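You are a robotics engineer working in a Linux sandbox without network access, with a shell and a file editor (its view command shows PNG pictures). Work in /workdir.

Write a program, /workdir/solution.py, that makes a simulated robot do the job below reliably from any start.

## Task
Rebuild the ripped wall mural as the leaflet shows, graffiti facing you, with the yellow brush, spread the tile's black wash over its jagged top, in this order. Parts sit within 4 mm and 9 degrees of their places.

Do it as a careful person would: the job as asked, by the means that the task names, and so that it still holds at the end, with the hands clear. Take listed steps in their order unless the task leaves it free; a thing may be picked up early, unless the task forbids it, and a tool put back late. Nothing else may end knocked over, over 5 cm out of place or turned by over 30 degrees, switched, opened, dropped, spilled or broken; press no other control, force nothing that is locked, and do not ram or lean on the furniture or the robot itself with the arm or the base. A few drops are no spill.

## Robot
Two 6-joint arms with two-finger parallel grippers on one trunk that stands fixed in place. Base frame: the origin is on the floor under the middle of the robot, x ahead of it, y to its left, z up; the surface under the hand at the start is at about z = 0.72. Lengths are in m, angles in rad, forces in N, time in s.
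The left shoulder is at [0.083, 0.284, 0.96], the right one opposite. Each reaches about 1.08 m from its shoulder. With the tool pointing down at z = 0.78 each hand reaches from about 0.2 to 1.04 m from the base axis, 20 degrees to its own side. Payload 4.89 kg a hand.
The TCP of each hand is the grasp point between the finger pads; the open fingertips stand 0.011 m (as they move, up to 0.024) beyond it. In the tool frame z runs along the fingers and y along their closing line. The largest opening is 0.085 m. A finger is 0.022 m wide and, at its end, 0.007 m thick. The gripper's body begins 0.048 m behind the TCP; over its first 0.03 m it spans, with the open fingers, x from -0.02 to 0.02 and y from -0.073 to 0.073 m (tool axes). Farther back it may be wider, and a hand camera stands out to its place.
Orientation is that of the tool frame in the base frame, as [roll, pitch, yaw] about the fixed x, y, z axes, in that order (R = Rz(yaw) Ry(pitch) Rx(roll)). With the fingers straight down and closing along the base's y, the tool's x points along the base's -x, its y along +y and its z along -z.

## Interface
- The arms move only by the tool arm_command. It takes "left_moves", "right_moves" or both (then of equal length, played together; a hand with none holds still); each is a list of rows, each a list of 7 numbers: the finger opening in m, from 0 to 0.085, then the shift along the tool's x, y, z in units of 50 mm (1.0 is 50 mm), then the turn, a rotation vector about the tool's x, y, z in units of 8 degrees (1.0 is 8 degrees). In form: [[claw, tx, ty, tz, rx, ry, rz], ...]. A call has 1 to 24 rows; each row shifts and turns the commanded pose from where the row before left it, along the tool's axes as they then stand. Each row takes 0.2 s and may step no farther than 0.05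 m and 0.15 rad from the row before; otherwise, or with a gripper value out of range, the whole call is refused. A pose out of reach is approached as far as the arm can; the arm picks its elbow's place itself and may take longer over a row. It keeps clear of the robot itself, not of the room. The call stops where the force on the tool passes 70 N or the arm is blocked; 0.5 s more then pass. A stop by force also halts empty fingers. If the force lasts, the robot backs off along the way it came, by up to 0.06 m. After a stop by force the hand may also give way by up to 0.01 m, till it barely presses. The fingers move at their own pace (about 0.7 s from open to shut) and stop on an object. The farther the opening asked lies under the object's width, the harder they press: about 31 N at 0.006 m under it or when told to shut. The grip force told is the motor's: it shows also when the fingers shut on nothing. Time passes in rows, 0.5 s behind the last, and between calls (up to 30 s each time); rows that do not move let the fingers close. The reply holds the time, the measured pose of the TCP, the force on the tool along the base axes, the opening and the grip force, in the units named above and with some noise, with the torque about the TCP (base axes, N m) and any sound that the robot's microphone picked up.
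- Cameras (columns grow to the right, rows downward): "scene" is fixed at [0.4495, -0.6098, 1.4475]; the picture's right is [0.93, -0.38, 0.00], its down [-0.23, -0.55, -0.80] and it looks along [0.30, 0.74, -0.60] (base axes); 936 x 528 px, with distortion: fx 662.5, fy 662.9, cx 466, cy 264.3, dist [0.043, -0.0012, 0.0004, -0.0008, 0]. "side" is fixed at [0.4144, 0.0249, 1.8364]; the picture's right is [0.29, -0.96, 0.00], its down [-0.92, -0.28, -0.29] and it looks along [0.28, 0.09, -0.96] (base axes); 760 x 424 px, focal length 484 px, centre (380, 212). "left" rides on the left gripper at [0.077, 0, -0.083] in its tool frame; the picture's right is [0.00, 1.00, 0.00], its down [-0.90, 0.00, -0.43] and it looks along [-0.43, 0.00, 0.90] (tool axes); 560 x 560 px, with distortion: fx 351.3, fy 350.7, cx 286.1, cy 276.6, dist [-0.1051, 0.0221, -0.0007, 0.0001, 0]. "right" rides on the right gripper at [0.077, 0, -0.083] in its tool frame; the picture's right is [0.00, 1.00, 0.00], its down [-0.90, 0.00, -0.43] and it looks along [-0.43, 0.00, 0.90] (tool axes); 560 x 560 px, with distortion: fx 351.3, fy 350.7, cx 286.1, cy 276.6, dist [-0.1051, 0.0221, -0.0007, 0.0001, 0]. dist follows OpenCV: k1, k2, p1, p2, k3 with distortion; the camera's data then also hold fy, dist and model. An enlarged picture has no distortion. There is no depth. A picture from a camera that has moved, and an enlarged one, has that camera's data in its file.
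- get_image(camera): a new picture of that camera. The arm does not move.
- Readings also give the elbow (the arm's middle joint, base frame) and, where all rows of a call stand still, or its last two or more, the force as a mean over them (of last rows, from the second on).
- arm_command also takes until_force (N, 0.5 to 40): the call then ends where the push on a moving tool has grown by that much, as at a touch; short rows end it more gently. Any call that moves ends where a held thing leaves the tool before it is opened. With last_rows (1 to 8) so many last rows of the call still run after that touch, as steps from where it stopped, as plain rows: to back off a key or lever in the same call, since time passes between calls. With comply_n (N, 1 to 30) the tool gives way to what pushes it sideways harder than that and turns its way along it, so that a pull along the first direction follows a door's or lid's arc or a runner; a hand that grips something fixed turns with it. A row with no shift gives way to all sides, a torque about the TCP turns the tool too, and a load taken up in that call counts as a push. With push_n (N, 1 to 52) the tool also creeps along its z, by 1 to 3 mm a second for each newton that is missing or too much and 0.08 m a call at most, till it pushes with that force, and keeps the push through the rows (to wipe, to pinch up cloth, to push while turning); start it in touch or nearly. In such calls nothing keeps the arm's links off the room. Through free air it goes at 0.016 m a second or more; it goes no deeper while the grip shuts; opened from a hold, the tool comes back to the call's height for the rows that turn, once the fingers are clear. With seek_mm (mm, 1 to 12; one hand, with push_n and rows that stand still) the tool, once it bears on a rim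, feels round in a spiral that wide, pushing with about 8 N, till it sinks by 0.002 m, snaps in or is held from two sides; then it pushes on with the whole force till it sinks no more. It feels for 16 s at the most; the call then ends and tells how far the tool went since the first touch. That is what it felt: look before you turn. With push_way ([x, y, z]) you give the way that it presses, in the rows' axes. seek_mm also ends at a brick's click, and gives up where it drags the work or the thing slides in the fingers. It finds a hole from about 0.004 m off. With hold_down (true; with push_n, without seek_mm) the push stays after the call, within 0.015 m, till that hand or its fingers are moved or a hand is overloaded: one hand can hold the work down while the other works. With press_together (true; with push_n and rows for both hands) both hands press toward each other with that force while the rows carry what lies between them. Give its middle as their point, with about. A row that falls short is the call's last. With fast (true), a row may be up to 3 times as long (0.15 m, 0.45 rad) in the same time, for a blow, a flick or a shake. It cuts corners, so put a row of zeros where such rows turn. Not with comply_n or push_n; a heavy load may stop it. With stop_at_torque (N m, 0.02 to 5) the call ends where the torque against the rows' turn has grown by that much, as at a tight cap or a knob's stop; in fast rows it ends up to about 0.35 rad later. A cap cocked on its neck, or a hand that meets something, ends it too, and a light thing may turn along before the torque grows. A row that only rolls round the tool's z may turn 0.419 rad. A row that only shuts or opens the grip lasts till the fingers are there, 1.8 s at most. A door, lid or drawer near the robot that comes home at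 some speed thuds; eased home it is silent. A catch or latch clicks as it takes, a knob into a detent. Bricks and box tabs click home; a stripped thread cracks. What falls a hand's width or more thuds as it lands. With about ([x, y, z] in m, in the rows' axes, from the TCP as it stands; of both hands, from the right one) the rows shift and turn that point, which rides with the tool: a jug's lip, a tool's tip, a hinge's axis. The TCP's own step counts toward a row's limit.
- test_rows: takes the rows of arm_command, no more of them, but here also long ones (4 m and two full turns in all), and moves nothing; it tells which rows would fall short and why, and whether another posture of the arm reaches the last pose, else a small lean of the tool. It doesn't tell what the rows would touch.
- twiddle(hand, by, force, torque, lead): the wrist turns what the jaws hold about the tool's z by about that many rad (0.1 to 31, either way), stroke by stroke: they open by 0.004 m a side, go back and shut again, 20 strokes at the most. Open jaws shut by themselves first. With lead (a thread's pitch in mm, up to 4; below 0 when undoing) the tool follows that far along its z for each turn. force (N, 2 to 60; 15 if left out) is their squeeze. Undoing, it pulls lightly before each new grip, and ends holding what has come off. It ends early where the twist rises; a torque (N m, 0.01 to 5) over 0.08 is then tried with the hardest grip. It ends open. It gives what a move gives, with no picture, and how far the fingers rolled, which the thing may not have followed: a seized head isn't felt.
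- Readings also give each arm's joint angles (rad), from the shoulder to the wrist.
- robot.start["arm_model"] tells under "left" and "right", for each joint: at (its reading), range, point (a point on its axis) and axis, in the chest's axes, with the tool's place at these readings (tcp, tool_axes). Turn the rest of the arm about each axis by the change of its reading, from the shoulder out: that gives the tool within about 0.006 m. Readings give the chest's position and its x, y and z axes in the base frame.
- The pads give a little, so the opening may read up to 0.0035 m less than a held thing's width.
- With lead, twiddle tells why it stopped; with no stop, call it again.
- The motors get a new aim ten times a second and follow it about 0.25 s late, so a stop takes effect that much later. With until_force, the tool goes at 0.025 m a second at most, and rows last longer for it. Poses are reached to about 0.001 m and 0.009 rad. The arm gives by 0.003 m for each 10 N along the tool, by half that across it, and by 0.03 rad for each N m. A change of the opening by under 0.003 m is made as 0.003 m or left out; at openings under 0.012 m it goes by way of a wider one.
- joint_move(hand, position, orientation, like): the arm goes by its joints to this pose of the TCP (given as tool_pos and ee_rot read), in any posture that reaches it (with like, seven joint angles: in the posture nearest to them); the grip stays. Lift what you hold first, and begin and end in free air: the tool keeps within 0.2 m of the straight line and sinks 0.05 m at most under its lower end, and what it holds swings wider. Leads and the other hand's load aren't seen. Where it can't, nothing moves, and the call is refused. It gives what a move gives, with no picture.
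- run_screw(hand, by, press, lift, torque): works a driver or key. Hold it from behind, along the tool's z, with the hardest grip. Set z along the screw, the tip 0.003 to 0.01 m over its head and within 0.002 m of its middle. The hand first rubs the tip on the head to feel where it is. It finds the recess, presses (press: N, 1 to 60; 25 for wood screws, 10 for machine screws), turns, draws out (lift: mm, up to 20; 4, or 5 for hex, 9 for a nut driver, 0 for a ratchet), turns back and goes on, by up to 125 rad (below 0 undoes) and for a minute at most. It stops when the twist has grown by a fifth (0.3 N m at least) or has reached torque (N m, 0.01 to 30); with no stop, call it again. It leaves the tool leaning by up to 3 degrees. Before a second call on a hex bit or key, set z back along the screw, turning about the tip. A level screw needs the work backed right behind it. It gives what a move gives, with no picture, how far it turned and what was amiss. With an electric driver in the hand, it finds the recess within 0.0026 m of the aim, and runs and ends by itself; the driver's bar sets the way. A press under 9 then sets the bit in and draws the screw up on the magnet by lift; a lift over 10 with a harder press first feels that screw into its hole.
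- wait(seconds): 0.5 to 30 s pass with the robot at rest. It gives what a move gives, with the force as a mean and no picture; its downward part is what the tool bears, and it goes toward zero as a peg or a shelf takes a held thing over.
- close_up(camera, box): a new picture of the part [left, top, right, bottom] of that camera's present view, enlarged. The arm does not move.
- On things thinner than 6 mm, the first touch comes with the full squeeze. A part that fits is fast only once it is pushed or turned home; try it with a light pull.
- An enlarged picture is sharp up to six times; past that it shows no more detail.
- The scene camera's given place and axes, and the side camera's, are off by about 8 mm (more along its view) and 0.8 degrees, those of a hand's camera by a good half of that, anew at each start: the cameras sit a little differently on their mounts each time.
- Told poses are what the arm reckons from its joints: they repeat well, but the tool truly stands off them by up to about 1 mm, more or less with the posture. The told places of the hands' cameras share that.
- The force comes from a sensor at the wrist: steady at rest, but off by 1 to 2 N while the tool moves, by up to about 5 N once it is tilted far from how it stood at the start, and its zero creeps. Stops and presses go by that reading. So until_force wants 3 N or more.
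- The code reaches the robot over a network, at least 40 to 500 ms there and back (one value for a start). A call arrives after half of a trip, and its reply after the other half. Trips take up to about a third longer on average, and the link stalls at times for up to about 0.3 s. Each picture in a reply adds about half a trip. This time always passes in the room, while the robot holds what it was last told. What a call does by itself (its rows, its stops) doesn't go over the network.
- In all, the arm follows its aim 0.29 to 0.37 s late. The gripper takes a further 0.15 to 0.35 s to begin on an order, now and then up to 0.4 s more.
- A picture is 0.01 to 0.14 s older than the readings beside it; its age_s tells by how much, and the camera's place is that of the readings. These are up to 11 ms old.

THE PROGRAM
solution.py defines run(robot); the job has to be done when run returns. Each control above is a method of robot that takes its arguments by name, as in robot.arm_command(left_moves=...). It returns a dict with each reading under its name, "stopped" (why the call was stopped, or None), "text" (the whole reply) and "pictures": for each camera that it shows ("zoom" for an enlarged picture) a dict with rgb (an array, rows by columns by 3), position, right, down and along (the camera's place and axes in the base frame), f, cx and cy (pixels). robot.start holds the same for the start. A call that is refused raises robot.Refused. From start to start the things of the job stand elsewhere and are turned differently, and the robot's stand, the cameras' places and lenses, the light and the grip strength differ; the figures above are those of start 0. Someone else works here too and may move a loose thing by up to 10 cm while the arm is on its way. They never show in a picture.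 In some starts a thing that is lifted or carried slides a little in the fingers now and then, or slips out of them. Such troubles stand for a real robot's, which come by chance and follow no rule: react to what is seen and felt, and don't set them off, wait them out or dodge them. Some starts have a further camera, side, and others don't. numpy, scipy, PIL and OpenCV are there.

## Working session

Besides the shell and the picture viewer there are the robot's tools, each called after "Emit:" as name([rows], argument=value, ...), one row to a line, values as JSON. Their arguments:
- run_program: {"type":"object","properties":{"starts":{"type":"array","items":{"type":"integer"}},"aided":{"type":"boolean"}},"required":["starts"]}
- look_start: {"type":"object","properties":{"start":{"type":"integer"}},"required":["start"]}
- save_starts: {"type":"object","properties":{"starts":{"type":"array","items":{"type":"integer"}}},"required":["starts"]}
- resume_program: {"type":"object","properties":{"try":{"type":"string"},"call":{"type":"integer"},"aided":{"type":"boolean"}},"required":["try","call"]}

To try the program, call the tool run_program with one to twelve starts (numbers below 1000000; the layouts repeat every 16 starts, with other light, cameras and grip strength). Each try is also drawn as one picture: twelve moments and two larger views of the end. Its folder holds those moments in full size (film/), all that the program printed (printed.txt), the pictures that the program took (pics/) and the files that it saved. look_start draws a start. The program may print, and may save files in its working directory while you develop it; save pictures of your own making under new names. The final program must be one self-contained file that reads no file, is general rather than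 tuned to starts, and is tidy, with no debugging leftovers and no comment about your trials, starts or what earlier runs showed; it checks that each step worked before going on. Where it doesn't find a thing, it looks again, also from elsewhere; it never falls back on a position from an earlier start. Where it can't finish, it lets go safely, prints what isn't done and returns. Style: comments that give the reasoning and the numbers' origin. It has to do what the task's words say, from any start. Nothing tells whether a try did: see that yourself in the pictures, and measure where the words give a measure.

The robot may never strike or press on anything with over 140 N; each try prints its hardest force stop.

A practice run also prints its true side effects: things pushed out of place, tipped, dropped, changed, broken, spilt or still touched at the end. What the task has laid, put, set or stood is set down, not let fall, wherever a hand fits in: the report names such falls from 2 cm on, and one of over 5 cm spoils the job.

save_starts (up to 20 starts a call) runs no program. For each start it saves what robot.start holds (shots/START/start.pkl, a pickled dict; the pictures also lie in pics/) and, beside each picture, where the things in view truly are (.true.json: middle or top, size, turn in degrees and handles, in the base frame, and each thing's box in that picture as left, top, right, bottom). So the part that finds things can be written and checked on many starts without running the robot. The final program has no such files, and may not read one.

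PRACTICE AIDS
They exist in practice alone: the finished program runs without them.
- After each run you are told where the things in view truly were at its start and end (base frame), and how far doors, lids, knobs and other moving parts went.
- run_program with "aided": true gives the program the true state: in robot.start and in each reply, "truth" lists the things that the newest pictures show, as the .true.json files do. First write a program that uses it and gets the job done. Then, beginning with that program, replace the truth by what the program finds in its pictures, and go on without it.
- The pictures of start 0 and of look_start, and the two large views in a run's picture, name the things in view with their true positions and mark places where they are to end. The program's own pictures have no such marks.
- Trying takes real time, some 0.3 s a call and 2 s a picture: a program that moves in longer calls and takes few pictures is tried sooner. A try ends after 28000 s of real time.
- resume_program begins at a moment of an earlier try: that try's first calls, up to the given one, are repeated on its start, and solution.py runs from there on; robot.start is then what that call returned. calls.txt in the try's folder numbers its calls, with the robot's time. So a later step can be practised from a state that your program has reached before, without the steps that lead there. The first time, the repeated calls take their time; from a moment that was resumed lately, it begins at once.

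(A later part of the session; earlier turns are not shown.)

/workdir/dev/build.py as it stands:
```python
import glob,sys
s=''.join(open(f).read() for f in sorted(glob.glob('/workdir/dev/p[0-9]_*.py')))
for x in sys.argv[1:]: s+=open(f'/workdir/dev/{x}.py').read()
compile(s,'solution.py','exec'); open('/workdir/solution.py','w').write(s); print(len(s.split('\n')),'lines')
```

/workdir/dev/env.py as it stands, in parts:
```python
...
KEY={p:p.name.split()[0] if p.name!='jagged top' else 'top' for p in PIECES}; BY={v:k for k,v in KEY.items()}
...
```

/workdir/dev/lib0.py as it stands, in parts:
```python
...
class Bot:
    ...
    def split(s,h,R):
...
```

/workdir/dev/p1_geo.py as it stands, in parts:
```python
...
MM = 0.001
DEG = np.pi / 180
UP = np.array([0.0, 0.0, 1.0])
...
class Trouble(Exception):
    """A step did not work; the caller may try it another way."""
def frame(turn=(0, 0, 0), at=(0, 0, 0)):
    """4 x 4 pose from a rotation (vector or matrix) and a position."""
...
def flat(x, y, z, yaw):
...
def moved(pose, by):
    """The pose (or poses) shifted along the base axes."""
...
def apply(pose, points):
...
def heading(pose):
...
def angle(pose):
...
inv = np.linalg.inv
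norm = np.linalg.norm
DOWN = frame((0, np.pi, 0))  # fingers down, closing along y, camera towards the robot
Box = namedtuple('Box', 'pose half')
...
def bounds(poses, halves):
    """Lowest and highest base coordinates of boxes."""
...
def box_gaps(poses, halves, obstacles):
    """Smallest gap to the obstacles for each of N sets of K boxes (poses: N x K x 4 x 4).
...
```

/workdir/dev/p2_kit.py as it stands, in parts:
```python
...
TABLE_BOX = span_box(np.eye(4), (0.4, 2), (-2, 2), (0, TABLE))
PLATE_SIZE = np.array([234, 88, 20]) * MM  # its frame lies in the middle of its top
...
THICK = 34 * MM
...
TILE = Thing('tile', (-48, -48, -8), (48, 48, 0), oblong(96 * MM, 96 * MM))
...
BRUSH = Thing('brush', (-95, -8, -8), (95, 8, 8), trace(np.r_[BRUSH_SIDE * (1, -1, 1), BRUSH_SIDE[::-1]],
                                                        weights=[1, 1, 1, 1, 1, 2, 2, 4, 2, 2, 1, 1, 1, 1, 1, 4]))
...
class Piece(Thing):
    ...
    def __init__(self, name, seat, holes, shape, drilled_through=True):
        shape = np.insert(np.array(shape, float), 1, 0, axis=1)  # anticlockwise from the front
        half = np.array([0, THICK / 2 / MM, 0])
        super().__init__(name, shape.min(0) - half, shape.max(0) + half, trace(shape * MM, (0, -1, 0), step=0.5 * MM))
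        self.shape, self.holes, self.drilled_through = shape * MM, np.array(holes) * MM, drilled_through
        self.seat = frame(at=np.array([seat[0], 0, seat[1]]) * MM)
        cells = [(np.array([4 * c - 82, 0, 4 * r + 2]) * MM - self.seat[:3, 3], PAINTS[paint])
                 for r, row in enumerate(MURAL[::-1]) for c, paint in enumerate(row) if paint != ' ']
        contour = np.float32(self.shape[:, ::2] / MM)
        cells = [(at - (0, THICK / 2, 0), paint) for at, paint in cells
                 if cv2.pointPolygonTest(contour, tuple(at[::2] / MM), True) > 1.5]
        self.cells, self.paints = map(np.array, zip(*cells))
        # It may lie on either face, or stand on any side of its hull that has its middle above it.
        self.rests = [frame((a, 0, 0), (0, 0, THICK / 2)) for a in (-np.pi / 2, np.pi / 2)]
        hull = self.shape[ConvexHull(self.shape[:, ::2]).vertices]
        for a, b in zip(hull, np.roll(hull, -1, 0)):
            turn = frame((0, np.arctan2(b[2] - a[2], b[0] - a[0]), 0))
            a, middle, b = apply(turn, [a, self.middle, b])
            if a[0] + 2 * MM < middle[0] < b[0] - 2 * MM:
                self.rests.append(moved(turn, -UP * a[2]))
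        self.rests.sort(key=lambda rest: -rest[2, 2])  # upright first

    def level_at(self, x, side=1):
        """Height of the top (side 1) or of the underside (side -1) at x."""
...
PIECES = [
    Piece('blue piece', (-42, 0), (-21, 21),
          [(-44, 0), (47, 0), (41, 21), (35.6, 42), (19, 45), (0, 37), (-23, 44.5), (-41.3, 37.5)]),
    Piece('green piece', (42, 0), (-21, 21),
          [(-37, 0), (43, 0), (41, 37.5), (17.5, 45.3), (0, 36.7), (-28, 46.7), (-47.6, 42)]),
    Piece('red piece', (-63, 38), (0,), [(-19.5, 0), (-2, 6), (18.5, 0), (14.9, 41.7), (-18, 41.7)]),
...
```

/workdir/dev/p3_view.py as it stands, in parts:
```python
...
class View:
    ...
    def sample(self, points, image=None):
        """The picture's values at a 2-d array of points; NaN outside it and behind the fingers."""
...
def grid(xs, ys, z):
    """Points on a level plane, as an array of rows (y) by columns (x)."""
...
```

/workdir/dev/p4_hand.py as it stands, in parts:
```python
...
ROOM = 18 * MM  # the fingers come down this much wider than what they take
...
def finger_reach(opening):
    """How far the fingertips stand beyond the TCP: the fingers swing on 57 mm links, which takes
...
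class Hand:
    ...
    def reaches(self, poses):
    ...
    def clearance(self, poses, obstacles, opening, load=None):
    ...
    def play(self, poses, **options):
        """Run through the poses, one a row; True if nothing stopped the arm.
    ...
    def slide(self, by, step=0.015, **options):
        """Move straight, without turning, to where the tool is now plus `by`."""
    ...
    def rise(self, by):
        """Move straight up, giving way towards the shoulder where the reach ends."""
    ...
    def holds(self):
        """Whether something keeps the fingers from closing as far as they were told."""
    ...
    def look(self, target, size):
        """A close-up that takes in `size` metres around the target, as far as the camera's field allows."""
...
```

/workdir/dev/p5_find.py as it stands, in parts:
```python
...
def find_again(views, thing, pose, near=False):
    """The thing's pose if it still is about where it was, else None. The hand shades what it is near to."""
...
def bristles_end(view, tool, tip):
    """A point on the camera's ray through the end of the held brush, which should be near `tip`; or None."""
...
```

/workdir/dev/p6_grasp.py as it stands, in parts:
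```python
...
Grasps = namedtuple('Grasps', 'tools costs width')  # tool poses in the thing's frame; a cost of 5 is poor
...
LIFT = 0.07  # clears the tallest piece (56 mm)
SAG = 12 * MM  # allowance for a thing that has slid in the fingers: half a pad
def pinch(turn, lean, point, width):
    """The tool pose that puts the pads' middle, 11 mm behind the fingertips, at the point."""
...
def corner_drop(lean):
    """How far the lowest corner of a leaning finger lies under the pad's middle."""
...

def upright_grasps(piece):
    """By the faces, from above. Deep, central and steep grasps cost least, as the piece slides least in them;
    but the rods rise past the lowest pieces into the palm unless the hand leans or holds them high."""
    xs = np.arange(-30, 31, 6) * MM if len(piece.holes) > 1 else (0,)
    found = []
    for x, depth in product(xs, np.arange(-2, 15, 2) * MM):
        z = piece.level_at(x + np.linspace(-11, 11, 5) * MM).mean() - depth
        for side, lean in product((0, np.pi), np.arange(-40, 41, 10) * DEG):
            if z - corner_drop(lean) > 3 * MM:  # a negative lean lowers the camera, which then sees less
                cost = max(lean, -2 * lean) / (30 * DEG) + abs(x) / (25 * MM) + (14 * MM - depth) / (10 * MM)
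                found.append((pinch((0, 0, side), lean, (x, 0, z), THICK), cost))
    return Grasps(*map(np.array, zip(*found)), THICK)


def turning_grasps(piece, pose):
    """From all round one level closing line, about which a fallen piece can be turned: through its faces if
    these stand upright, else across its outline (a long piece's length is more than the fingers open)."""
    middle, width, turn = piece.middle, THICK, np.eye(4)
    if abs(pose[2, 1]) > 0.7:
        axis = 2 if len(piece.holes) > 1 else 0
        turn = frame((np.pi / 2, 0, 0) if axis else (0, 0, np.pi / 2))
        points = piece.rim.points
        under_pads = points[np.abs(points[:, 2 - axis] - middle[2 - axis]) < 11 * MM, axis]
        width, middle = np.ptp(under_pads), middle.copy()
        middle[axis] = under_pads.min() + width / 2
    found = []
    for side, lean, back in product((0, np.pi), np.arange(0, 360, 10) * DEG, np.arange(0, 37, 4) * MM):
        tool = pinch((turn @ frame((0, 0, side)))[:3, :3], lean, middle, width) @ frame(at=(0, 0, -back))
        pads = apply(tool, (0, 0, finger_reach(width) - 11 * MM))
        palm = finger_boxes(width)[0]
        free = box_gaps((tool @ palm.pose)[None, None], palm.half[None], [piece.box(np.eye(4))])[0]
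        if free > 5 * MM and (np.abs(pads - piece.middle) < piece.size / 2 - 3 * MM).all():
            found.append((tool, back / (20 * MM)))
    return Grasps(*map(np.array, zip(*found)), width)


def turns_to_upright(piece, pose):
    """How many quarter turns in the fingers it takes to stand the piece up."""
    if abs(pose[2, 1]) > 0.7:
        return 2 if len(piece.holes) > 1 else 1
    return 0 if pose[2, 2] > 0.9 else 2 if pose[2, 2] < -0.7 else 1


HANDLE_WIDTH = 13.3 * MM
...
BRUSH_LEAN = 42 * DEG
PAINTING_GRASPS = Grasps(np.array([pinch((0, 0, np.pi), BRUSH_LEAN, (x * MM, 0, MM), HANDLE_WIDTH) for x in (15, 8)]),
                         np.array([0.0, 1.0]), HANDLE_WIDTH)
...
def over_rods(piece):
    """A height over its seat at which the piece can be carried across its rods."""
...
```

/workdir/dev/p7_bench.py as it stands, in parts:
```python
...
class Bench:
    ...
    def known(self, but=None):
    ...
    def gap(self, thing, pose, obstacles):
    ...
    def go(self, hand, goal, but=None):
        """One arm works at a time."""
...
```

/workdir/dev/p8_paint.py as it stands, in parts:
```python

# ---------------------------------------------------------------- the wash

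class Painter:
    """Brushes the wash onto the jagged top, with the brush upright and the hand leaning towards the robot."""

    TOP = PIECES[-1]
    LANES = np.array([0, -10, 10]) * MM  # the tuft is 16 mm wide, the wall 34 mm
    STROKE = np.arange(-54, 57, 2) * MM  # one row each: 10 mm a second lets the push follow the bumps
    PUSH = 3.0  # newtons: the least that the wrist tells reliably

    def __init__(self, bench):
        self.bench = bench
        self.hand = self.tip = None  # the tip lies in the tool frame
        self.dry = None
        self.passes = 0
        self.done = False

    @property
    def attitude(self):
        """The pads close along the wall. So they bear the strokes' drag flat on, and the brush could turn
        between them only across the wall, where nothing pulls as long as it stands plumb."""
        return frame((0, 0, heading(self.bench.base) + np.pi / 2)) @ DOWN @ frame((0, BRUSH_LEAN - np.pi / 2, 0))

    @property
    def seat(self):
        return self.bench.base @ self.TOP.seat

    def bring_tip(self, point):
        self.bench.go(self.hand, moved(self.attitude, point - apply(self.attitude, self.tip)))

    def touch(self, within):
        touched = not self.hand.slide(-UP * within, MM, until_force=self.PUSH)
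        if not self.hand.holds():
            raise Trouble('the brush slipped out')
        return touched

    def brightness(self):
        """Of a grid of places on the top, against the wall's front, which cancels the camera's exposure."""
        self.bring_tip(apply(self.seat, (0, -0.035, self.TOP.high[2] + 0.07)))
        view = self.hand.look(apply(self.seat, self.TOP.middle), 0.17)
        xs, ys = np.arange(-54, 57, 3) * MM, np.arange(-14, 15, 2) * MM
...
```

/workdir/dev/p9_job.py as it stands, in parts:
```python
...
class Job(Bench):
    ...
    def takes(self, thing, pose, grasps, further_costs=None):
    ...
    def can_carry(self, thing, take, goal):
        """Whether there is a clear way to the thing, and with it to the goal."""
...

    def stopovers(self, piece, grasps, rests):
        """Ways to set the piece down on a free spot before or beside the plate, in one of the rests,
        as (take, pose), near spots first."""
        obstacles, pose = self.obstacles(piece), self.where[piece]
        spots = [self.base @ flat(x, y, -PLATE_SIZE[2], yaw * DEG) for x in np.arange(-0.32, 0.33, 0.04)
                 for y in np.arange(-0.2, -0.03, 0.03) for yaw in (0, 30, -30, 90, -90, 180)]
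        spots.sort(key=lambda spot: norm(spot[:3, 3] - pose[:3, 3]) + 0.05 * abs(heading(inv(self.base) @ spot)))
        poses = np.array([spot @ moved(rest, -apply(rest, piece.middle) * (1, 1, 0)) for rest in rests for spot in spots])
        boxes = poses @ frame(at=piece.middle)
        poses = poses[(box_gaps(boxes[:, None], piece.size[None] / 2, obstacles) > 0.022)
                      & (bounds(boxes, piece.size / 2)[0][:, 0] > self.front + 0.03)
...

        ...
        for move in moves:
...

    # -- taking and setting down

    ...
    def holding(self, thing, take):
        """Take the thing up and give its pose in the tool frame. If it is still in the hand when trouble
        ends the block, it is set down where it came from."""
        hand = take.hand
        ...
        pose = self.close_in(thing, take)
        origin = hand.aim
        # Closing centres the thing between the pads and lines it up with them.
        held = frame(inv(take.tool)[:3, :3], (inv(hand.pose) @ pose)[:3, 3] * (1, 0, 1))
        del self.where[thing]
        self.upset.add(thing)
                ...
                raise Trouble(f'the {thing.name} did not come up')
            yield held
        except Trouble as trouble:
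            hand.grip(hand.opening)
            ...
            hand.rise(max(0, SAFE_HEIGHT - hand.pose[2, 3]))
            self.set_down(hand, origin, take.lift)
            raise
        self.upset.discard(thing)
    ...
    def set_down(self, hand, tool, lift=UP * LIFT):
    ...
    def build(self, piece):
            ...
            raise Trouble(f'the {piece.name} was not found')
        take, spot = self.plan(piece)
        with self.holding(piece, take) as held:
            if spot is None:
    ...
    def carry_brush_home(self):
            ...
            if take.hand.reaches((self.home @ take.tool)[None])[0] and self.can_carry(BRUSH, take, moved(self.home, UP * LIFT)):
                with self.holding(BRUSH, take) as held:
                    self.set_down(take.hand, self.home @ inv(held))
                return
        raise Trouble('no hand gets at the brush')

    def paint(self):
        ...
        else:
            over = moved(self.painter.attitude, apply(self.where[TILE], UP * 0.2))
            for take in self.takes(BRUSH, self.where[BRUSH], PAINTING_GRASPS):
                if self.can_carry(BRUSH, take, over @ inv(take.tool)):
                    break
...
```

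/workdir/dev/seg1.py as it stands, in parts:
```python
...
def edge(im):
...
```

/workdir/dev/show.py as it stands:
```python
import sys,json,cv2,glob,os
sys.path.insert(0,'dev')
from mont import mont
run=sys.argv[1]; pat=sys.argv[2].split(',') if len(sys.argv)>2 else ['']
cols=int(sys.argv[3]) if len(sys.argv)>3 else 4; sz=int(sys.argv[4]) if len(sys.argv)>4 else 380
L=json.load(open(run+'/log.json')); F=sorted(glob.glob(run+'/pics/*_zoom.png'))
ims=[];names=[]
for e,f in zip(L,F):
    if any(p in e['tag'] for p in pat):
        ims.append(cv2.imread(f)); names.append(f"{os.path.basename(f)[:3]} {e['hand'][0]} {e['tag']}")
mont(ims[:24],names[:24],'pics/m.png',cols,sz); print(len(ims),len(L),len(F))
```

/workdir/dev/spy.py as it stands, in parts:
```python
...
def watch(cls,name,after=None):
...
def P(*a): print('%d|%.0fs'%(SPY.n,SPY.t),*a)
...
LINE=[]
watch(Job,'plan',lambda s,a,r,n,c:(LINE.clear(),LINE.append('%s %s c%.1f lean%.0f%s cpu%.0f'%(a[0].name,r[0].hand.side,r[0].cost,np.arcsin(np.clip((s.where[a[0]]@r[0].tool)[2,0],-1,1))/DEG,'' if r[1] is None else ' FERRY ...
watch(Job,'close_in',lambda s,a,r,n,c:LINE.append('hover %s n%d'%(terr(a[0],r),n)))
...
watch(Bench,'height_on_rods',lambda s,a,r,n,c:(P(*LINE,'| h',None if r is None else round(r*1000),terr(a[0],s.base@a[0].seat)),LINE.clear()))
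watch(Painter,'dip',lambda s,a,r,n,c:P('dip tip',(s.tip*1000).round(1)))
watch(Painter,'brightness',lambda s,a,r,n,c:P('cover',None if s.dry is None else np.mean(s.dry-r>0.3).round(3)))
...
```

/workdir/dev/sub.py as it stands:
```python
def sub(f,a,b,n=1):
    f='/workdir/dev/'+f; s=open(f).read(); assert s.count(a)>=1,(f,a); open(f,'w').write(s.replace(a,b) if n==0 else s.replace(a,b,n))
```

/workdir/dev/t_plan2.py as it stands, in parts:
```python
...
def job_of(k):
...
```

View /workdir/pics/m.png

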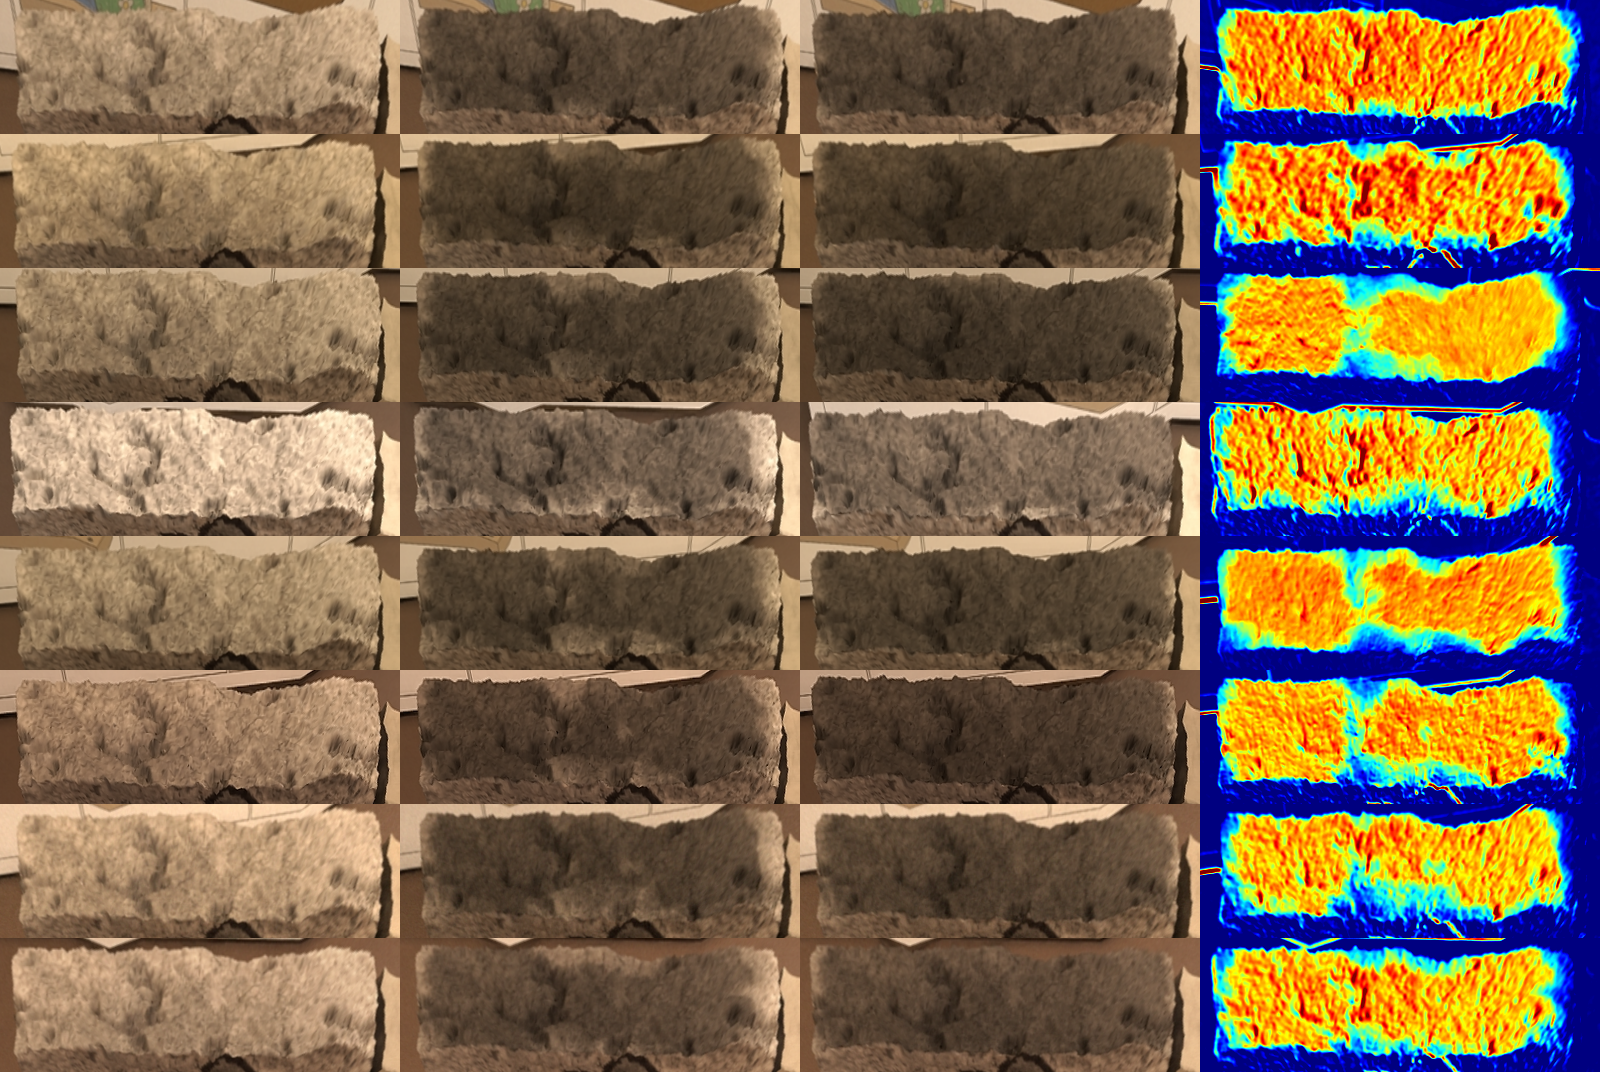

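```bash
cd /workdir && cat dev/t_plan2.py; ls shots | head -30; python3 - <<'E'
import pickle
s=pickle.load(open('/workdir/shots/0/start.pkl','rb'))
print(s['arm_model']['left']['range']); print(s.keys())
E
python3 dev/show.py runs/021_start14 "close_in:purple,survey" 6 260
```

```text
from env import *
class R: Refused=KeyError
NAME={v:k for k,v in TN.items()}
def job_of(k):
    r=R(); r.start=pickle.load(open(f'shots/{k}/start.pkl','rb')); j=Job(r)
    E=entries(k); hs,j.base=hands_of(k)
    V=[view(e,hs) for e in E if e['tag']=='survey']; T={}
    for v in V:
        for t in v.e['truth']: T[t['name']]=t
    e=dict(truth=list(T.values()))
    for p in PIECES: j.where[p]=tpose(e,KEY[p])
    j.where[TILE]=flat(*T['wash tile']['centre'][:2],0.728,T['wash tile']['yaw']*DEG)
    j.home=j.where[BRUSH]=flat(*T['yellow brush']['centre'],T['yellow brush']['yaw']*DEG)
    j.clutter,j.front=clutter(V,j.known(),j.base)
    for h in j.hands: h.aim=h.pose=PARKED[h.side]
    return j
if __name__=='__main__':
  for k in map(int,sys.argv[1:]):
    j=job_of(k); out=[]; t0=time.time()
    for p in PIECES:
        try:
            o=''
            for _ in range(3):
                take,spot=j.plan(p); o+=f"{take.hand.side[0]}{take.cost:.1f}/{np.arcsin(take.tool[2,0])/DEG:.0f}"
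                if spot is None: break
                j.where[p]=spot; o+='>'
        except Trouble as e: o+=str(e).upper()
        out.append(KEY[p][:3]+':'+o); j.built.append(p); j.where[p]=j.base@p.seat
    over=moved(j.painter.attitude,apply(j.where[TILE],UP*0.2))
    out.append([(t.hand.side[0],round(float(t.cost),1),j.can_carry(BRUSH,t,over@inv(t.tool))) for t in j.takes(BRUSH,j.home,PAINTING_GRASPS)])
    print(k,*out,round(time.time()-t0,1))
0
1
10
11
12
13
14
15
2
3
4
5
6
7
8
9
[[-2.96706, 2.96706], [-1.65806, 1.95477], [0.0, 0.0], [0.03491, 2.86234], [-1.15192, 4.76475], [-2.96706, 2.96706], [-3.05433, 3.05433]]
dict_keys(['stopped', 'text', 't', 'left_tool_pos', 'left_ee_rot', 'left_contact_force', 'left_torque', 'left_gripper_width', 'left_grip_force', 'left_joint angles', 'left_elbow', 'right_tool_pos', 'right_ee_rot', 'right_contact_force', 'right_torque', 'right_gripper_width', 'right_grip_force', 'right_joint angles', 'right_elbow', 'chest position', 'chest axes', 'pictures', 'arm_model'])
107 127 127
```

View /workdir/pics/m.png

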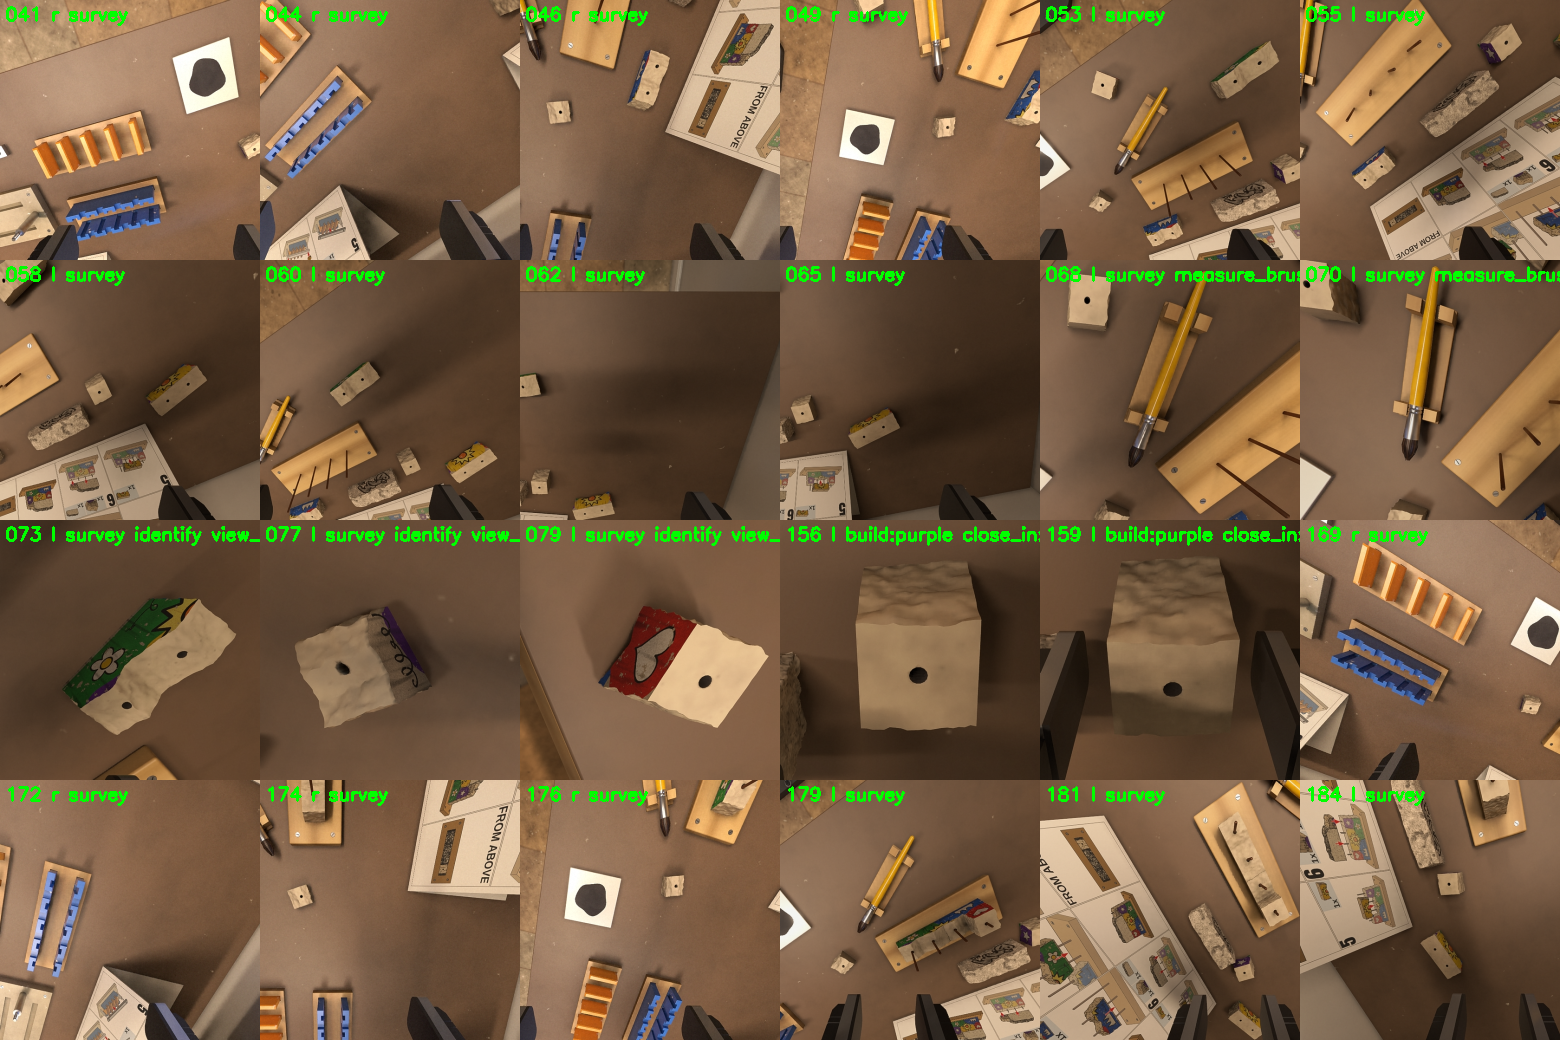

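```bash
cd /workdir && cat > dev/moves.py <<'E'
import json,glob,numpy as np
for f in sorted(glob.glob('runs/*/log.json')):
    L=json.load(open(f)); last={}
    for e in L:
        for t in e.get('truth') or []:
            n=t['name']
            if 'mould' in n or 'holder' in n: continue
            if n in last:
                a=last[n]; d=np.subtract(t['centre'],a['centre'])
                if np.hypot(*d[:2])>0.004 and t['centre'][2]<0.755 and a['centre'][2]<0.755 and 'brush' not in n[-5:] or ('brush' in n and np.hypot(*d[:2])>0.02 and t['centre'][2]<0.755 and a['centre'][2]<0.755):
                    print(f.split('/')[1],n,e['tag'],np.round(a['centre'],3),np.round(t['centre'],3),'d %.0f'%(np.hypot(*d[:2])*1000),'yaw %.0f'%((t['yaw']-a['yaw']+180)%360-180),'tilt',t['tilt'])
            last[n]=t
E
python3 dev/moves.py
```

```text
011_start0 blue wall piece hover blue [ 0.794 -0.175  0.743] [ 0.773 -0.267  0.743] d 94 yaw 3 tilt 0
013_start2 green wall piece shut green [0.785 0.237 0.744] [ -8.2    14.7   -59.976] d 17027 yaw 0 tilt 0
013_start3 green wall piece shut green [0.8   0.314 0.744] [ -8.2    14.75  -59.976] d 17012 yaw 0 tilt 0
013_start4 red wall piece down red [ 0.817 -0.175  0.741] [ 0.834 -0.272  0.741] d 98 yaw -7 tilt 0
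013_start4 small wall piece shut small [ 0.919 -0.201  0.736] [ -8.2    18.7   -59.984] d 20986 yaw 0 tilt 0
013_start5 blue wall piece lost blue [ 0.742 -0.182  0.743] [ 0.734 -0.194  0.743] d 14 yaw 1 tilt 0
013_start5 small wall piece shut small [ 0.896 -0.179  0.736] [ -8.207  18.697 -59.984] d 20956 yaw -1 tilt 0
013_start7 green wall piece shut green [0.717 0.196 0.744] [ -8.2    14.7   -59.976] d 17026 yaw 0 tilt 0
013_start8 blue wall piece down blue [ 0.896 -0.243  0.743] [ 0.917 -0.189  0.743] d 58 yaw -3 tilt 0
015_start11 yellow wall piece down yellow [0.807 0.204 0.741] [0.861 0.28  0.741] d 93 yaw 1 tilt 0
015_start14 green wall piece lost green [0.698 0.369 0.744] [0.699 0.365 0.744] d 4 yaw 1 tilt 0
015_start14 green wall piece down green [0.699 0.365 0.744] [0.625 0.339 0.744] d 78 yaw 4 tilt 0
018_start0 small wall piece build:small view_face:small [ 0.977 -0.193  0.736] [ 0.771 -0.209  0.736] d 207 yaw -162 tilt 0
020_start11 blue wall piece survey [ 0.839 -0.18   0.743] [ 0.879 -0.143  0.743] d 54 yaw 6 tilt 0
020_start4 blue wall piece build:blue view_face:blue [ 0.914 -0.064  0.743] [ 0.739 -0.18   0.743] d 210 yaw 174 tilt 0
020_start5 purple wall piece build:purple close_in:purple [0.734 0.054 0.741] [0.714 0.124 0.741] d 73 yaw -8 tilt 0
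021_start12 blue wall piece build:blue view_face:blue [ 0.925 -0.117  0.743] [ 0.77  -0.128  0.743] d 155 yaw 174 tilt 0
021_start12 small wall piece build:small close_in:small [ 0.746 -0.024  0.736] [ 0.742 -0.083  0.736] d 59 yaw 8 tilt 0
021_start14 purple wall piece survey [0.915 0.391 0.741] [0.923 0.383 0.741] d 11 yaw -11 tilt 0
021_start15 red wall piece survey [ 0.778 -0.181  0.741] [ 0.791 -0.165  0.741] d 21 yaw 1 tilt 0
```

```bash
cd /workdir/dev && python3 - <<'E'
from sub import sub
sub('p6_grasp.py','''def upright_grasps(piece):
    """By the faces, from above. Deep, central and steep grasps cost least, as the piece slides least in them;
    but the rods rise past the lowest pieces into the palm unless the hand leans or holds them high."""
    xs = np.arange(-30, 31, 6) * MM if len(piece.holes) > 1 else (0,)
    found = []
    for x, depth in product(xs, np.arange(-2, 15, 2) * MM):
        z = piece.level_at(x + np.linspace(-11, 11, 5) * MM).mean() - depth
        for side, lean in product((0, np.pi), np.arange(-40, 41, 10) * DEG):
            if z - corner_drop(lean) > 3 * MM:  # a negative lean lowers the camera, which then sees less
                cost = max(lean, -2 * lean) / (30 * DEG) + abs(x) / (25 * MM) + (14 * MM - depth) / (10 * MM)
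                found.append((pinch((0, 0, side), lean, (x, 0, z), THICK), cost))
    return Grasps(*map(np.array, zip(*found)), THICK)
''','''def upright_grasps(piece, by_ends=False):
    """From above, by the faces or by a short piece's ends. Deep, central and steep grasps cost least, as the
    piece slides least in them; but the rods rise past the lowest pieces into the palm unless the hand leans
    or holds them high."""
    xs = np.arange(-30, 31, 6) * MM if piece.long else (0,)
    width, found = piece.size[0] if by_ends else THICK, []
    for x, depth in product(xs, np.arange(-2, 15, 2) * MM):
        z = piece.level_at(x + np.linspace(-11, 11, 5) * MM).mean() - depth
        for side, lean in product(np.array([0, 180]) * DEG + by_ends * 90 * DEG, np.arange(-40, 41, 10) * DEG):
            if z - corner_drop(lean) > 3 * MM:  # a negative lean lowers the camera, which then sees less
                cost = max(lean, -2 * lean) / (30 * DEG) + abs(x) / (25 * MM) + (14 * MM - depth) / (10 * MM)
                found.append((pinch((0, 0, side), lean, (x, 0, z), width), cost))
    return Grasps(*map(np.array, zip(*found)), width)
''')
sub('p6_grasp.py',"axis = 2 if len(piece.holes) > 1 else 0","axis = 2 if piece.long else 0")
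sub('p6_grasp.py',"return 2 if len(piece.holes) > 1 else 1","return 2 if piece.long else 1")
sub('p2_kit.py','''        self.seat = frame(at=''','''        self.long = self.size[0] > 0.07  # more than the open fingers span with room to spare
        self.seat = frame(at=''')
s=open('p9_job.py').read()
a=s.index('    def stopovers('); b=s.index('    # -- taking and setting down')
s=s[:a]+'''    def stopovers(self, piece, grasps, rests, spared=()):
        """Ways to set the piece down on a free spot before or beside the plate, in one of the rests and
        outside the spared boxes, as (take, pose), near spots first."""
        obstacles, pose = self.obstacles(piece), self.where[piece]
        spots = [self.base @ flat(x, y, -PLATE_SIZE[2], yaw * DEG) for x in np.arange(-0.32, 0.33, 0.04)
                 for y in np.arange(-0.2, -0.03, 0.03) for yaw in (0, 30, -30, 90, -90, 180)]
        spots.sort(key=lambda spot: norm(spot[:3, 3] - pose[:3, 3]) + 0.05 * angle(inv(self.base) @ spot))
        rests = [moved(rest, -apply(rest, piece.middle) * (1, 1, 0)) for rest in rests]
        poses = np.array([spot @ rest for rest in rests for spot in spots])
        boxes = poses @ frame(at=piece.middle)
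        poses = poses[(box_gaps(boxes[:, None], piece.size[None] / 2, [*obstacles, *spared]) > 0.022)
                      & (bounds(boxes, piece.size / 2)[0][:, 0] > self.front + 0.03)
                      & (norm(poses[:, :2, 3] - pose[:2, 3], axis=1) > 0.03)]
        for take in self.takes(piece, pose, grasps):
            hand, tools = take.hand, poses @ take.tool
            fits = (tools[:, 2, 2] < -0.45) & hand.reaches(tools) & hand.reaches(moved(tools, UP * LIFT))
            fits[fits] = hand.clearance(tools[fits], [TABLE_BOX], take.width) > MM
            fits[fits] = hand.clearance(tools[fits], obstacles, take.width + ROOM) > 0.01
            for spot in poses[fits][:24:3]:
                if self.can_carry(piece, take, moved(spot, UP * LIFT)):
                    yield take, spot

    def shifts(self, piece, spared=()):
        """Stopovers that leave a standing piece upright and a fallen one nearer to that, or at least no farther."""
        pose = self.where[piece]
        turns = turns_to_upright(piece, pose)
        if turns:
            better = [rest for rest in piece.rests if turns_to_upright(piece, rest) < turns]
            same = [max(piece.rests, key=lambda rest: rest[2, :3] @ pose[2, :3])]
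            choices = [(turning_grasps(piece, pose), rests) for rests in (better, same)]
        else:
            choices = [(upright_grasps(piece, by_ends), piece.rests[:1]) for by_ends in {False, not piece.long}]
        for grasps, rests in choices:
            yield from islice(self.stopovers(piece, grasps, rests, spared), 40)

    def next_move(self, piece):
        """(take, pose) or None; no pose means onto its rods. A stopover is made where it allows a much better grasp."""
        pose, grasps = self.where[piece], upright_grasps(piece)
        if turns_to_upright(piece, pose) or piece in self.unsure:
            return next(self.shifts(piece), None)
        seat_costs = {hand: self.seat_costs(hand, piece, grasps) for hand in self.hands}
        over = moved(self.base @ piece.seat, UP * over_rods(piece))
        direct = next(((take, None) for take in self.takes(piece, pose, grasps, seat_costs)
                       if self.can_carry(piece, take, over)), None)
        if direct and direct[0].cost < 5:
            return direct
        return next(((take, spot) for take, spot in self.shifts(piece)
                     if any(then.cost < 4.5 for then in self.takes(piece, spot, grasps, seat_costs))), direct)

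    def plan(self, piece):
        """What to move next for the sake of this piece, as (piece, take, pose): itself or one that is in the way."""
        if move := self.next_move(piece):
            return piece, *move

        def distance(other):
            return norm(self.where[other][:3, 3] - self.where[piece][:3, 3])

        def in_vain(other):
            pose = self.where.pop(other)
            move, self.where[other] = self.next_move(piece), pose
            return move is None

        # The open hand is 0.15 m wide, so a piece farther off than that can't be in its way.
        others = [other for other in PIECES if other in self.where and other not in (piece, *self.built)]
        for other in sorted(sorted((o for o in others if distance(o) < 0.15), key=distance), key=in_vain):
            if move := next(self.shifts(other, [Box(self.where[piece], np.full(3, 0.075))]), None):
                return other, *move
        raise Trouble(f'no hand gets at the {piece.name}')

'''+s[b:]
open('p9_job.py','w').write(s)
sub('p9_job.py','''        """Take the thing up and give its pose in the tool frame. If it is still in the hand when trouble
        ends the block, it is set down where it came from."""''','''        """Take the thing up; gives the pose it came from and its pose in the tool frame. If it is still in the
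        hand when trouble ends the block, it is set back."""''')
sub('p9_job.py','''        origin = hand.aim
        # Closing centres the thing between the pads and lines it up with them.
        held = frame(inv(take.tool)[:3, :3], (inv(hand.pose) @ pose)[:3, 3] * (1, 0, 1))
''','''        # Closing centres the thing between the pads and lines it up with them; in their plane it stays put.
        held = inv(take.tool)
        held[[0, 2], 3] = (inv(hand.pose) @ pose)[[0, 2], 3]
''')
sub('p9_job.py',"            yield held\n","            yield pose, held\n")
sub('p9_job.py',"self.set_down(hand, origin, take.lift)\n            raise","self.set_down(hand, pose @ inv(held), take.lift)\n            raise")
sub('p9_job.py','''        take, spot = self.plan(piece)
        with self.holding(piece, take) as held:''','''        piece, take, spot = self.plan(piece)
        with self.holding(piece, take) as (_, held):''')
sub('p9_job.py','''                with self.holding(BRUSH, take) as held:
                    self.set_down(take.hand, self.home @ inv(held))''','''                with self.holding(BRUSH, take) as (_, held):
                    self.set_down(take.hand, self.home @ inv(held))''')
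sub('p9_job.py','''            with self.holding(BRUSH, take) as held:
                origin = moved(take.hand.aim, -take.lift)
                self.painter.wash(take.hand, held)
                self.set_down(take.hand, origin, take.lift)''','''            with self.holding(BRUSH, take) as (pose, held):
                self.painter.wash(take.hand, held)
                self.set_down(take.hand, pose @ inv(held), take.lift)''')
sub('p9_job.py','''            over = moved(self.painter.attitude, apply(self.where[TILE], UP * 0.2))
            for take in self.takes(BRUSH, self.where[BRUSH], PAINTING_GRASPS):
                if self.can_carry(BRUSH, take, over @ inv(take.tool)):''','''            over = self.painter.plumb(apply(self.where[TILE], UP * 0.1))
            for take in self.takes(BRUSH, self.where[BRUSH], PAINTING_GRASPS):
                if self.can_carry(BRUSH, take, over):''')
open('p8_paint.py','w').write('''

# ---------------------------------------------------------------- the wash

class Painter:
    """Brushes the wash onto the jagged top, with the brush upright and the hand leaning towards the robot."""

    TOP = PIECES[-1]
    TIP = BRUSH.high * (1, 0, 0)
    LANES = np.array([0, -10, 10]) * MM  # the tuft is 16 mm wide, the wall 34 mm
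    # From the high end to the low, as uphill strokes drag twice as hard. One row each: at 5 mm a second
    # the push keeps up with the bumps.
    STROKE = np.arange(-54, 57) * MM
    PUSH = 3.0  # newtons: the least that the wrist tells reliably

    def __init__(self, bench):
        self.bench = bench
        self.hand = self.held = None  # the brush's pose in that hand's tool frame
        self.dry = None
        self.strokes = 0
        self.done = False

    @property
    def seat(self):
        return self.bench.base @ self.TOP.seat

    @property
    def tip(self):
        return apply(self.hand.pose @ self.held, self.TIP)

    def plumb(self, point):
        """The brush's pose with its tip on the point. The pads close along the wall. So they bear the strokes'
        drag flat on, and the brush could turn between them only across the wall, where little pulls."""
        return flat(*point, heading(self.bench.base) - np.pi / 2) @ frame((0, np.pi / 2, 0)) @ frame(at=-self.TIP)

    def bring_tip(self, point):
        self.bench.go(self.hand, self.plumb(point) @ inv(self.held))

    def touch(self, point):
        """Lower the tip onto a point; False if nothing is there."""
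        self.hand.slide(point + UP * SAG - self.tip, 5 * MM, until_force=6)
        self.zero = self.hand.force[2]
        touched = not self.hand.slide(-UP * 2 * SAG, MM, until_force=self.PUSH)
        if not self.hand.holds():
            raise Trouble('the brush slipped out')
        return touched

    def brightness(self):
        """Of a grid of places on the top, against the wall's front, which cancels the camera's exposure."""
        self.bring_tip(apply(self.seat, (0, -0.035, self.TOP.high[2] + 0.07)))
        view = self.hand.look(apply(self.seat, self.TOP.middle), 0.17)
        xs, ys = np.arange(-54, 57, 3) * MM, np.arange(-14, 15, 2) * MM
        top = view.sample(apply(self.seat, grid(xs, ys, self.TOP.level_at(xs))))
        return top[..., 0] - np.nanmedian(view.sample(apply(self.seat, self.TOP.cells)[None])[..., 0])

    def note_tip(self, tip):
        """Take it that the brush has slid and turned between the pads till its tip is here."""
        tip = apply(inv(self.hand.pose), tip) * (1, 0, 1)
        axis = tip - (0, 0, finger_reach(HANDLE_WIDTH) - 11 * MM)
        turn = frame(np.cross(self.held[:3, 0], axis / norm(axis)))[:3, :3] @ self.held[:3, :3]
        self.held[:] = frame(turn, tip - turn @ self.TIP)  # in place: it is also set down by this pose

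    def dip(self):
        """Load the brush. It creeps in the fingers as it works; the camera's bearing of its tip and the
        height of the touch tell how far."""
        hand, tile = self.hand, self.bench.where[TILE]
        self.bring_tip(tile[:3, 3] + (-0.03, 0, 0.1))
        tile = find_again([hand.look(tile[:3, 3], 0.17)], TILE, tile, near=True)
        if tile is None:
            raise Trouble('the tile is not where it was seen')
        self.bench.where[TILE] = tile
        view = hand.look(self.tip, 0.08)
        end = bristles_end(view, hand.pose, self.tip)
        way = UP if end is None else end - view.eye
        if end is not None:
            self.note_tip(end)
        if not self.touch(tile[:3, 3]):
            raise Trouble('the brush did not touch the wash')
        self.note_tip(self.tip + way * (tile[2, 3] - self.tip[2]) / way[2])
        hand.rise(0.06)

    def stroke(self, y):
        """Draw the brush along a lane; give that up if its tip sinks under the top, and so has run off its edge."""
        hand, xs = self.hand, self.STROKE
        path = apply(self.seat, np.c_[xs, y + 0 * xs, self.TOP.level_at(xs)])
        self.bring_tip(path[0] + UP * 0.03)
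        on_top = self.touch(path[0])
        push = max(1.0, self.PUSH + self.zero)  # the push goes by the reading, which is not zero in free air
        for first in range(0, len(path) - 1, 22):
            if on_top:
                part = path[first:first + 23]
                hand.aim = frame(hand.aim[:3, :3], hand.pose[:3, 3])
                hand.play([moved(hand.aim, point - part[0]) for point in part[1:]],
                          push_n=float(push), push_way=(-hand.aim[2, :3]).tolist())
                on_top = not hand.reply['stopped'] and self.tip[2] > part[-1, 2] - 8 * MM
        hand.rise(0.035)
        if not hand.holds():
            raise Trouble('the brush slipped out')
        return on_top

    def wash(self, hand, held):
        """Dip and brush, every lane twice and then on till the top shows dark all over."""
        self.hand, self.held, taken = hand, held, held.copy()
        if self.dry is None:
            self.dry = self.brightness()
        while not self.done:
            self.dip()
            # Beyond this the hand would come too near the table when the brush is laid back.
            if angle(inv(taken) @ held) > 10 * DEG or abs((inv(taken) @ held)[0, 3]) > 0.02:
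                raise Trouble('the brush has shifted in the fingers')
            self.stroke(self.LANES[self.strokes % 3])
            self.strokes += 1
            if self.strokes % 3 == 0:
                # The wash halves the plaster's brightness, which is 0.7 as a logarithm; cracks hardly change.
                covered = np.mean(self.dry - self.brightness() > 0.3)
                self.done = self.strokes >= 6 and covered > (0.95 if self.strokes < 12 else 0.85)
                if self.strokes >= 12 and not self.done:
                    raise Trouble('the wash does not cover the top')
''')
sub('spy.py',"watch(Painter,'dip',lambda s,a,r,n,c:P('dip tip',(s.tip*1000).round(1)))","watch(Painter,'dip',lambda s,a,r,n,c:print('tip',(apply(s.held,s.TIP)*1000).round(1)[::2],end=' '))")
sub('spy.py',"""LINE.append('%s %s c%.1f lean%.0f%s cpu%.0f'%(a[0].name,r[0].hand.side,r[0].cost,np.arcsin(np.clip((s.where[a[0]]@r[0].tool)[2,0],-1,1))/DEG,'' if r[1] is None else ' FERRY %s'%r[1][:2,3].round(2),c)),P(*LINE) if r[1] is not None else None))""",
"""LINE.append('%s %s c%.1f lean%.0f%s'%(r[0].name.split()[0],r[1].hand.side[0],r[1].cost,np.arcsin(np.clip((s.where[r[0]]@r[1].tool)[2,0],-1,1))/DEG,'' if r[2] is None else ' FERRY %s w%.0f'%(r[2][:2,3].round(2),r[1].width*1000))),P(*LINE) if r[2] is not None else None))""")
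sub('t_plan2.py','''take,spot=j.plan(p); o+=''','''q,take,spot=j.plan(p); o+=''')
sub('t_plan2.py',"j.where[p]=spot; o+='>'","j.where[q]=spot; o+='>'")
sub('t_plan2.py',"over=moved(j.painter.attitude,apply(j.where[TILE],UP*0.2))","over=j.painter.plumb(apply(j.where[TILE],UP*0.1))")
sub('t_plan2.py',"over@inv(t.tool)","over")
E
cd /workdir; cat > dev/t_mc.py <<'E'
from t_plan2 import *
seed=int(sys.argv[1]); rng=np.random.default_rng(seed); bad=0; n=0; others=0
for k in map(int,sys.argv[2:]):
    j=job_of(k); W0=dict(j.where)
    for i,p in enumerate(PIECES):
        for rep in range(3):
            j.where=dict(W0); j.built=PIECES[:i]
            for q in j.built: j.where[q]=j.base@q.seat
            for _ in range(100):
                d=rng.uniform(0.05,0.1) if rep else rng.uniform(0.005,0.03); a=rng.uniform(0,7)
                pose=moved(W0[p]@frame((0,0,rng.uniform(-12,12)*DEG)),(d*np.cos(a),d*np.sin(a),0))
                if j.gap(p,pose,j.obstacles(p))>(0.012 if rep else 0.002) and pose[0,3]>j.front+0.04: break
            j.where[p]=pose; o=''; n+=1; t0=time.process_time()
            try:
                for _ in range(5):
                    q,take,spot=j.plan(p); o+=f"{KEY[q][:3]}{take.hand.side[0]}{take.cost:.1f}w{take.width*1000:.0f} "
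                    others+=q is not p
                    if spot is None: break
                    j.where[q]=spot
                else: raise Trouble('endless')
                if len(o)>30: print('  ',k,KEY[p],o,'%.0fs'%(time.process_time()-t0))
            except Trouble as e:
                bad+=1; print('BAD',k,KEY[p],rep,pose[:2,3].round(3),round(heading(pose)/DEG),'base',j.base[:2,3].round(2),o,e,'gap known %.0f clutter %.0f'%(j.gap(p,pose,j.known(p))*1000,j.gap(p,pose,j.clutter)*1000),'%.0fs'%(time.process_time()-t0),flush=True)
print(bad,'of',n,'others',others)
E
python3 - <<'E'
import sys; sys.path.insert(0,'dev')
from env import *
base=flat(0.82,0.02,0.74,-np.pi/2)
class B: pass
b=B(); b.base=base
old=frame((0, 0, heading(base) + np.pi / 2)) @ DOWN @ frame((0, BRUSH_LEAN - np.pi / 2, 0))
print(old.round(3)); print((Painter(b).plumb((0,0,0))@PAINTING_GRASPS.tools[0]).round(3))
E
(timeout 550 python3 dev/t_mc.py 1 0 1 2 3 4 5 6 7 > /tmp/mc1.txt & timeout 550 python3 dev/t_mc.py 2 8 9 10 11 12 13 14 15 > /tmp/mc2.txt; wait); cat /tmp/mc1.txt /tmp/mc2.txt
```

```text
[[-0.669  0.     0.743  0.   ]
 [ 0.     1.     0.     0.   ]
 [-0.743  0.    -0.669  0.   ]
 [ 0.     0.     0.     1.   ]]
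[[-0.669 -0.     0.743 -0.011]
 [ 0.     1.     0.    -0.   ]
 [-0.743  0.    -0.669  0.089]
 [ 0.     0.     0.     1.   ]]
0 of 168 others 0
BAD 14 yellow 1 [1.084 0.508] -69 base [0.82 0.22]  no hand gets at the yellow piece gap known 30 clutter 13 0s
BAD 14 yellow 2 [1.037 0.51 ] -83 base [0.82 0.22]  no hand gets at the yellow piece gap known 30 clutter 21 0s
2 of 168 others 0
```

```bash
cd /workdir && cat > dev/t_block.py <<'E'
from t_plan2 import *
def go(j,p):
    o=''; t0=time.process_time()
    try:
        for _ in range(6):
            q,take,spot=j.plan(p); o+=f"{KEY[q][:3]} {take.hand.side[0]}{take.cost:.1f}w{take.width*1000:.0f} {'' if spot is None else (spot[:2,3].round(2),spot[2,:3].round(1))} | "
            if spot is None: break
            j.where[q]=spot
        else: o+='ENDLESS'
    except Trouble as e: o+=str(e).upper()
    print(o,'%.0fs'%(time.process_time()-t0),flush=True)
if __name__=='__main__':
    j=job_of(14); j.built=PIECES[:3]
    for q in j.built: j.where[q]=j.base@q.seat
    j.where[BY['purple']]=flat(0.923,0.383,0.72,-12*DEG); go(j,BY['purple'])
    for k in (0,3,7,9,11):
        j=job_of(k); j.where[BY['top']]=j.where[BY['blue']]@frame(at=(0,0.042,0)); go(j,BY['blue'])
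E
python3 dev/t_block.py; python3 dev/build.py spy
```

```text
pur l0.1w40 (array([0.77, 0.42]), array([0., 0., 1.])) | pur l0.0w34  |  1s
top r4.5w34 (array([ 0.68, -0.05]), array([0., 0., 1.])) | blu l1.6w34  |  6s
top r4.5w34 (array([0.71, 0.07]), array([0., 0., 1.])) | blu r3.2w34  |  5s
top l4.5w34 (array([0.77, 0.26]), array([0., 0., 1.])) | blu l1.6w34  |  5s
NO HAND GETS AT THE BLUE PIECE 4s
top r4.5w34 (array([0.62, 0.3 ]), array([0., 0., 1.])) | blu r2.6w34  |  4s
1745 lines
```

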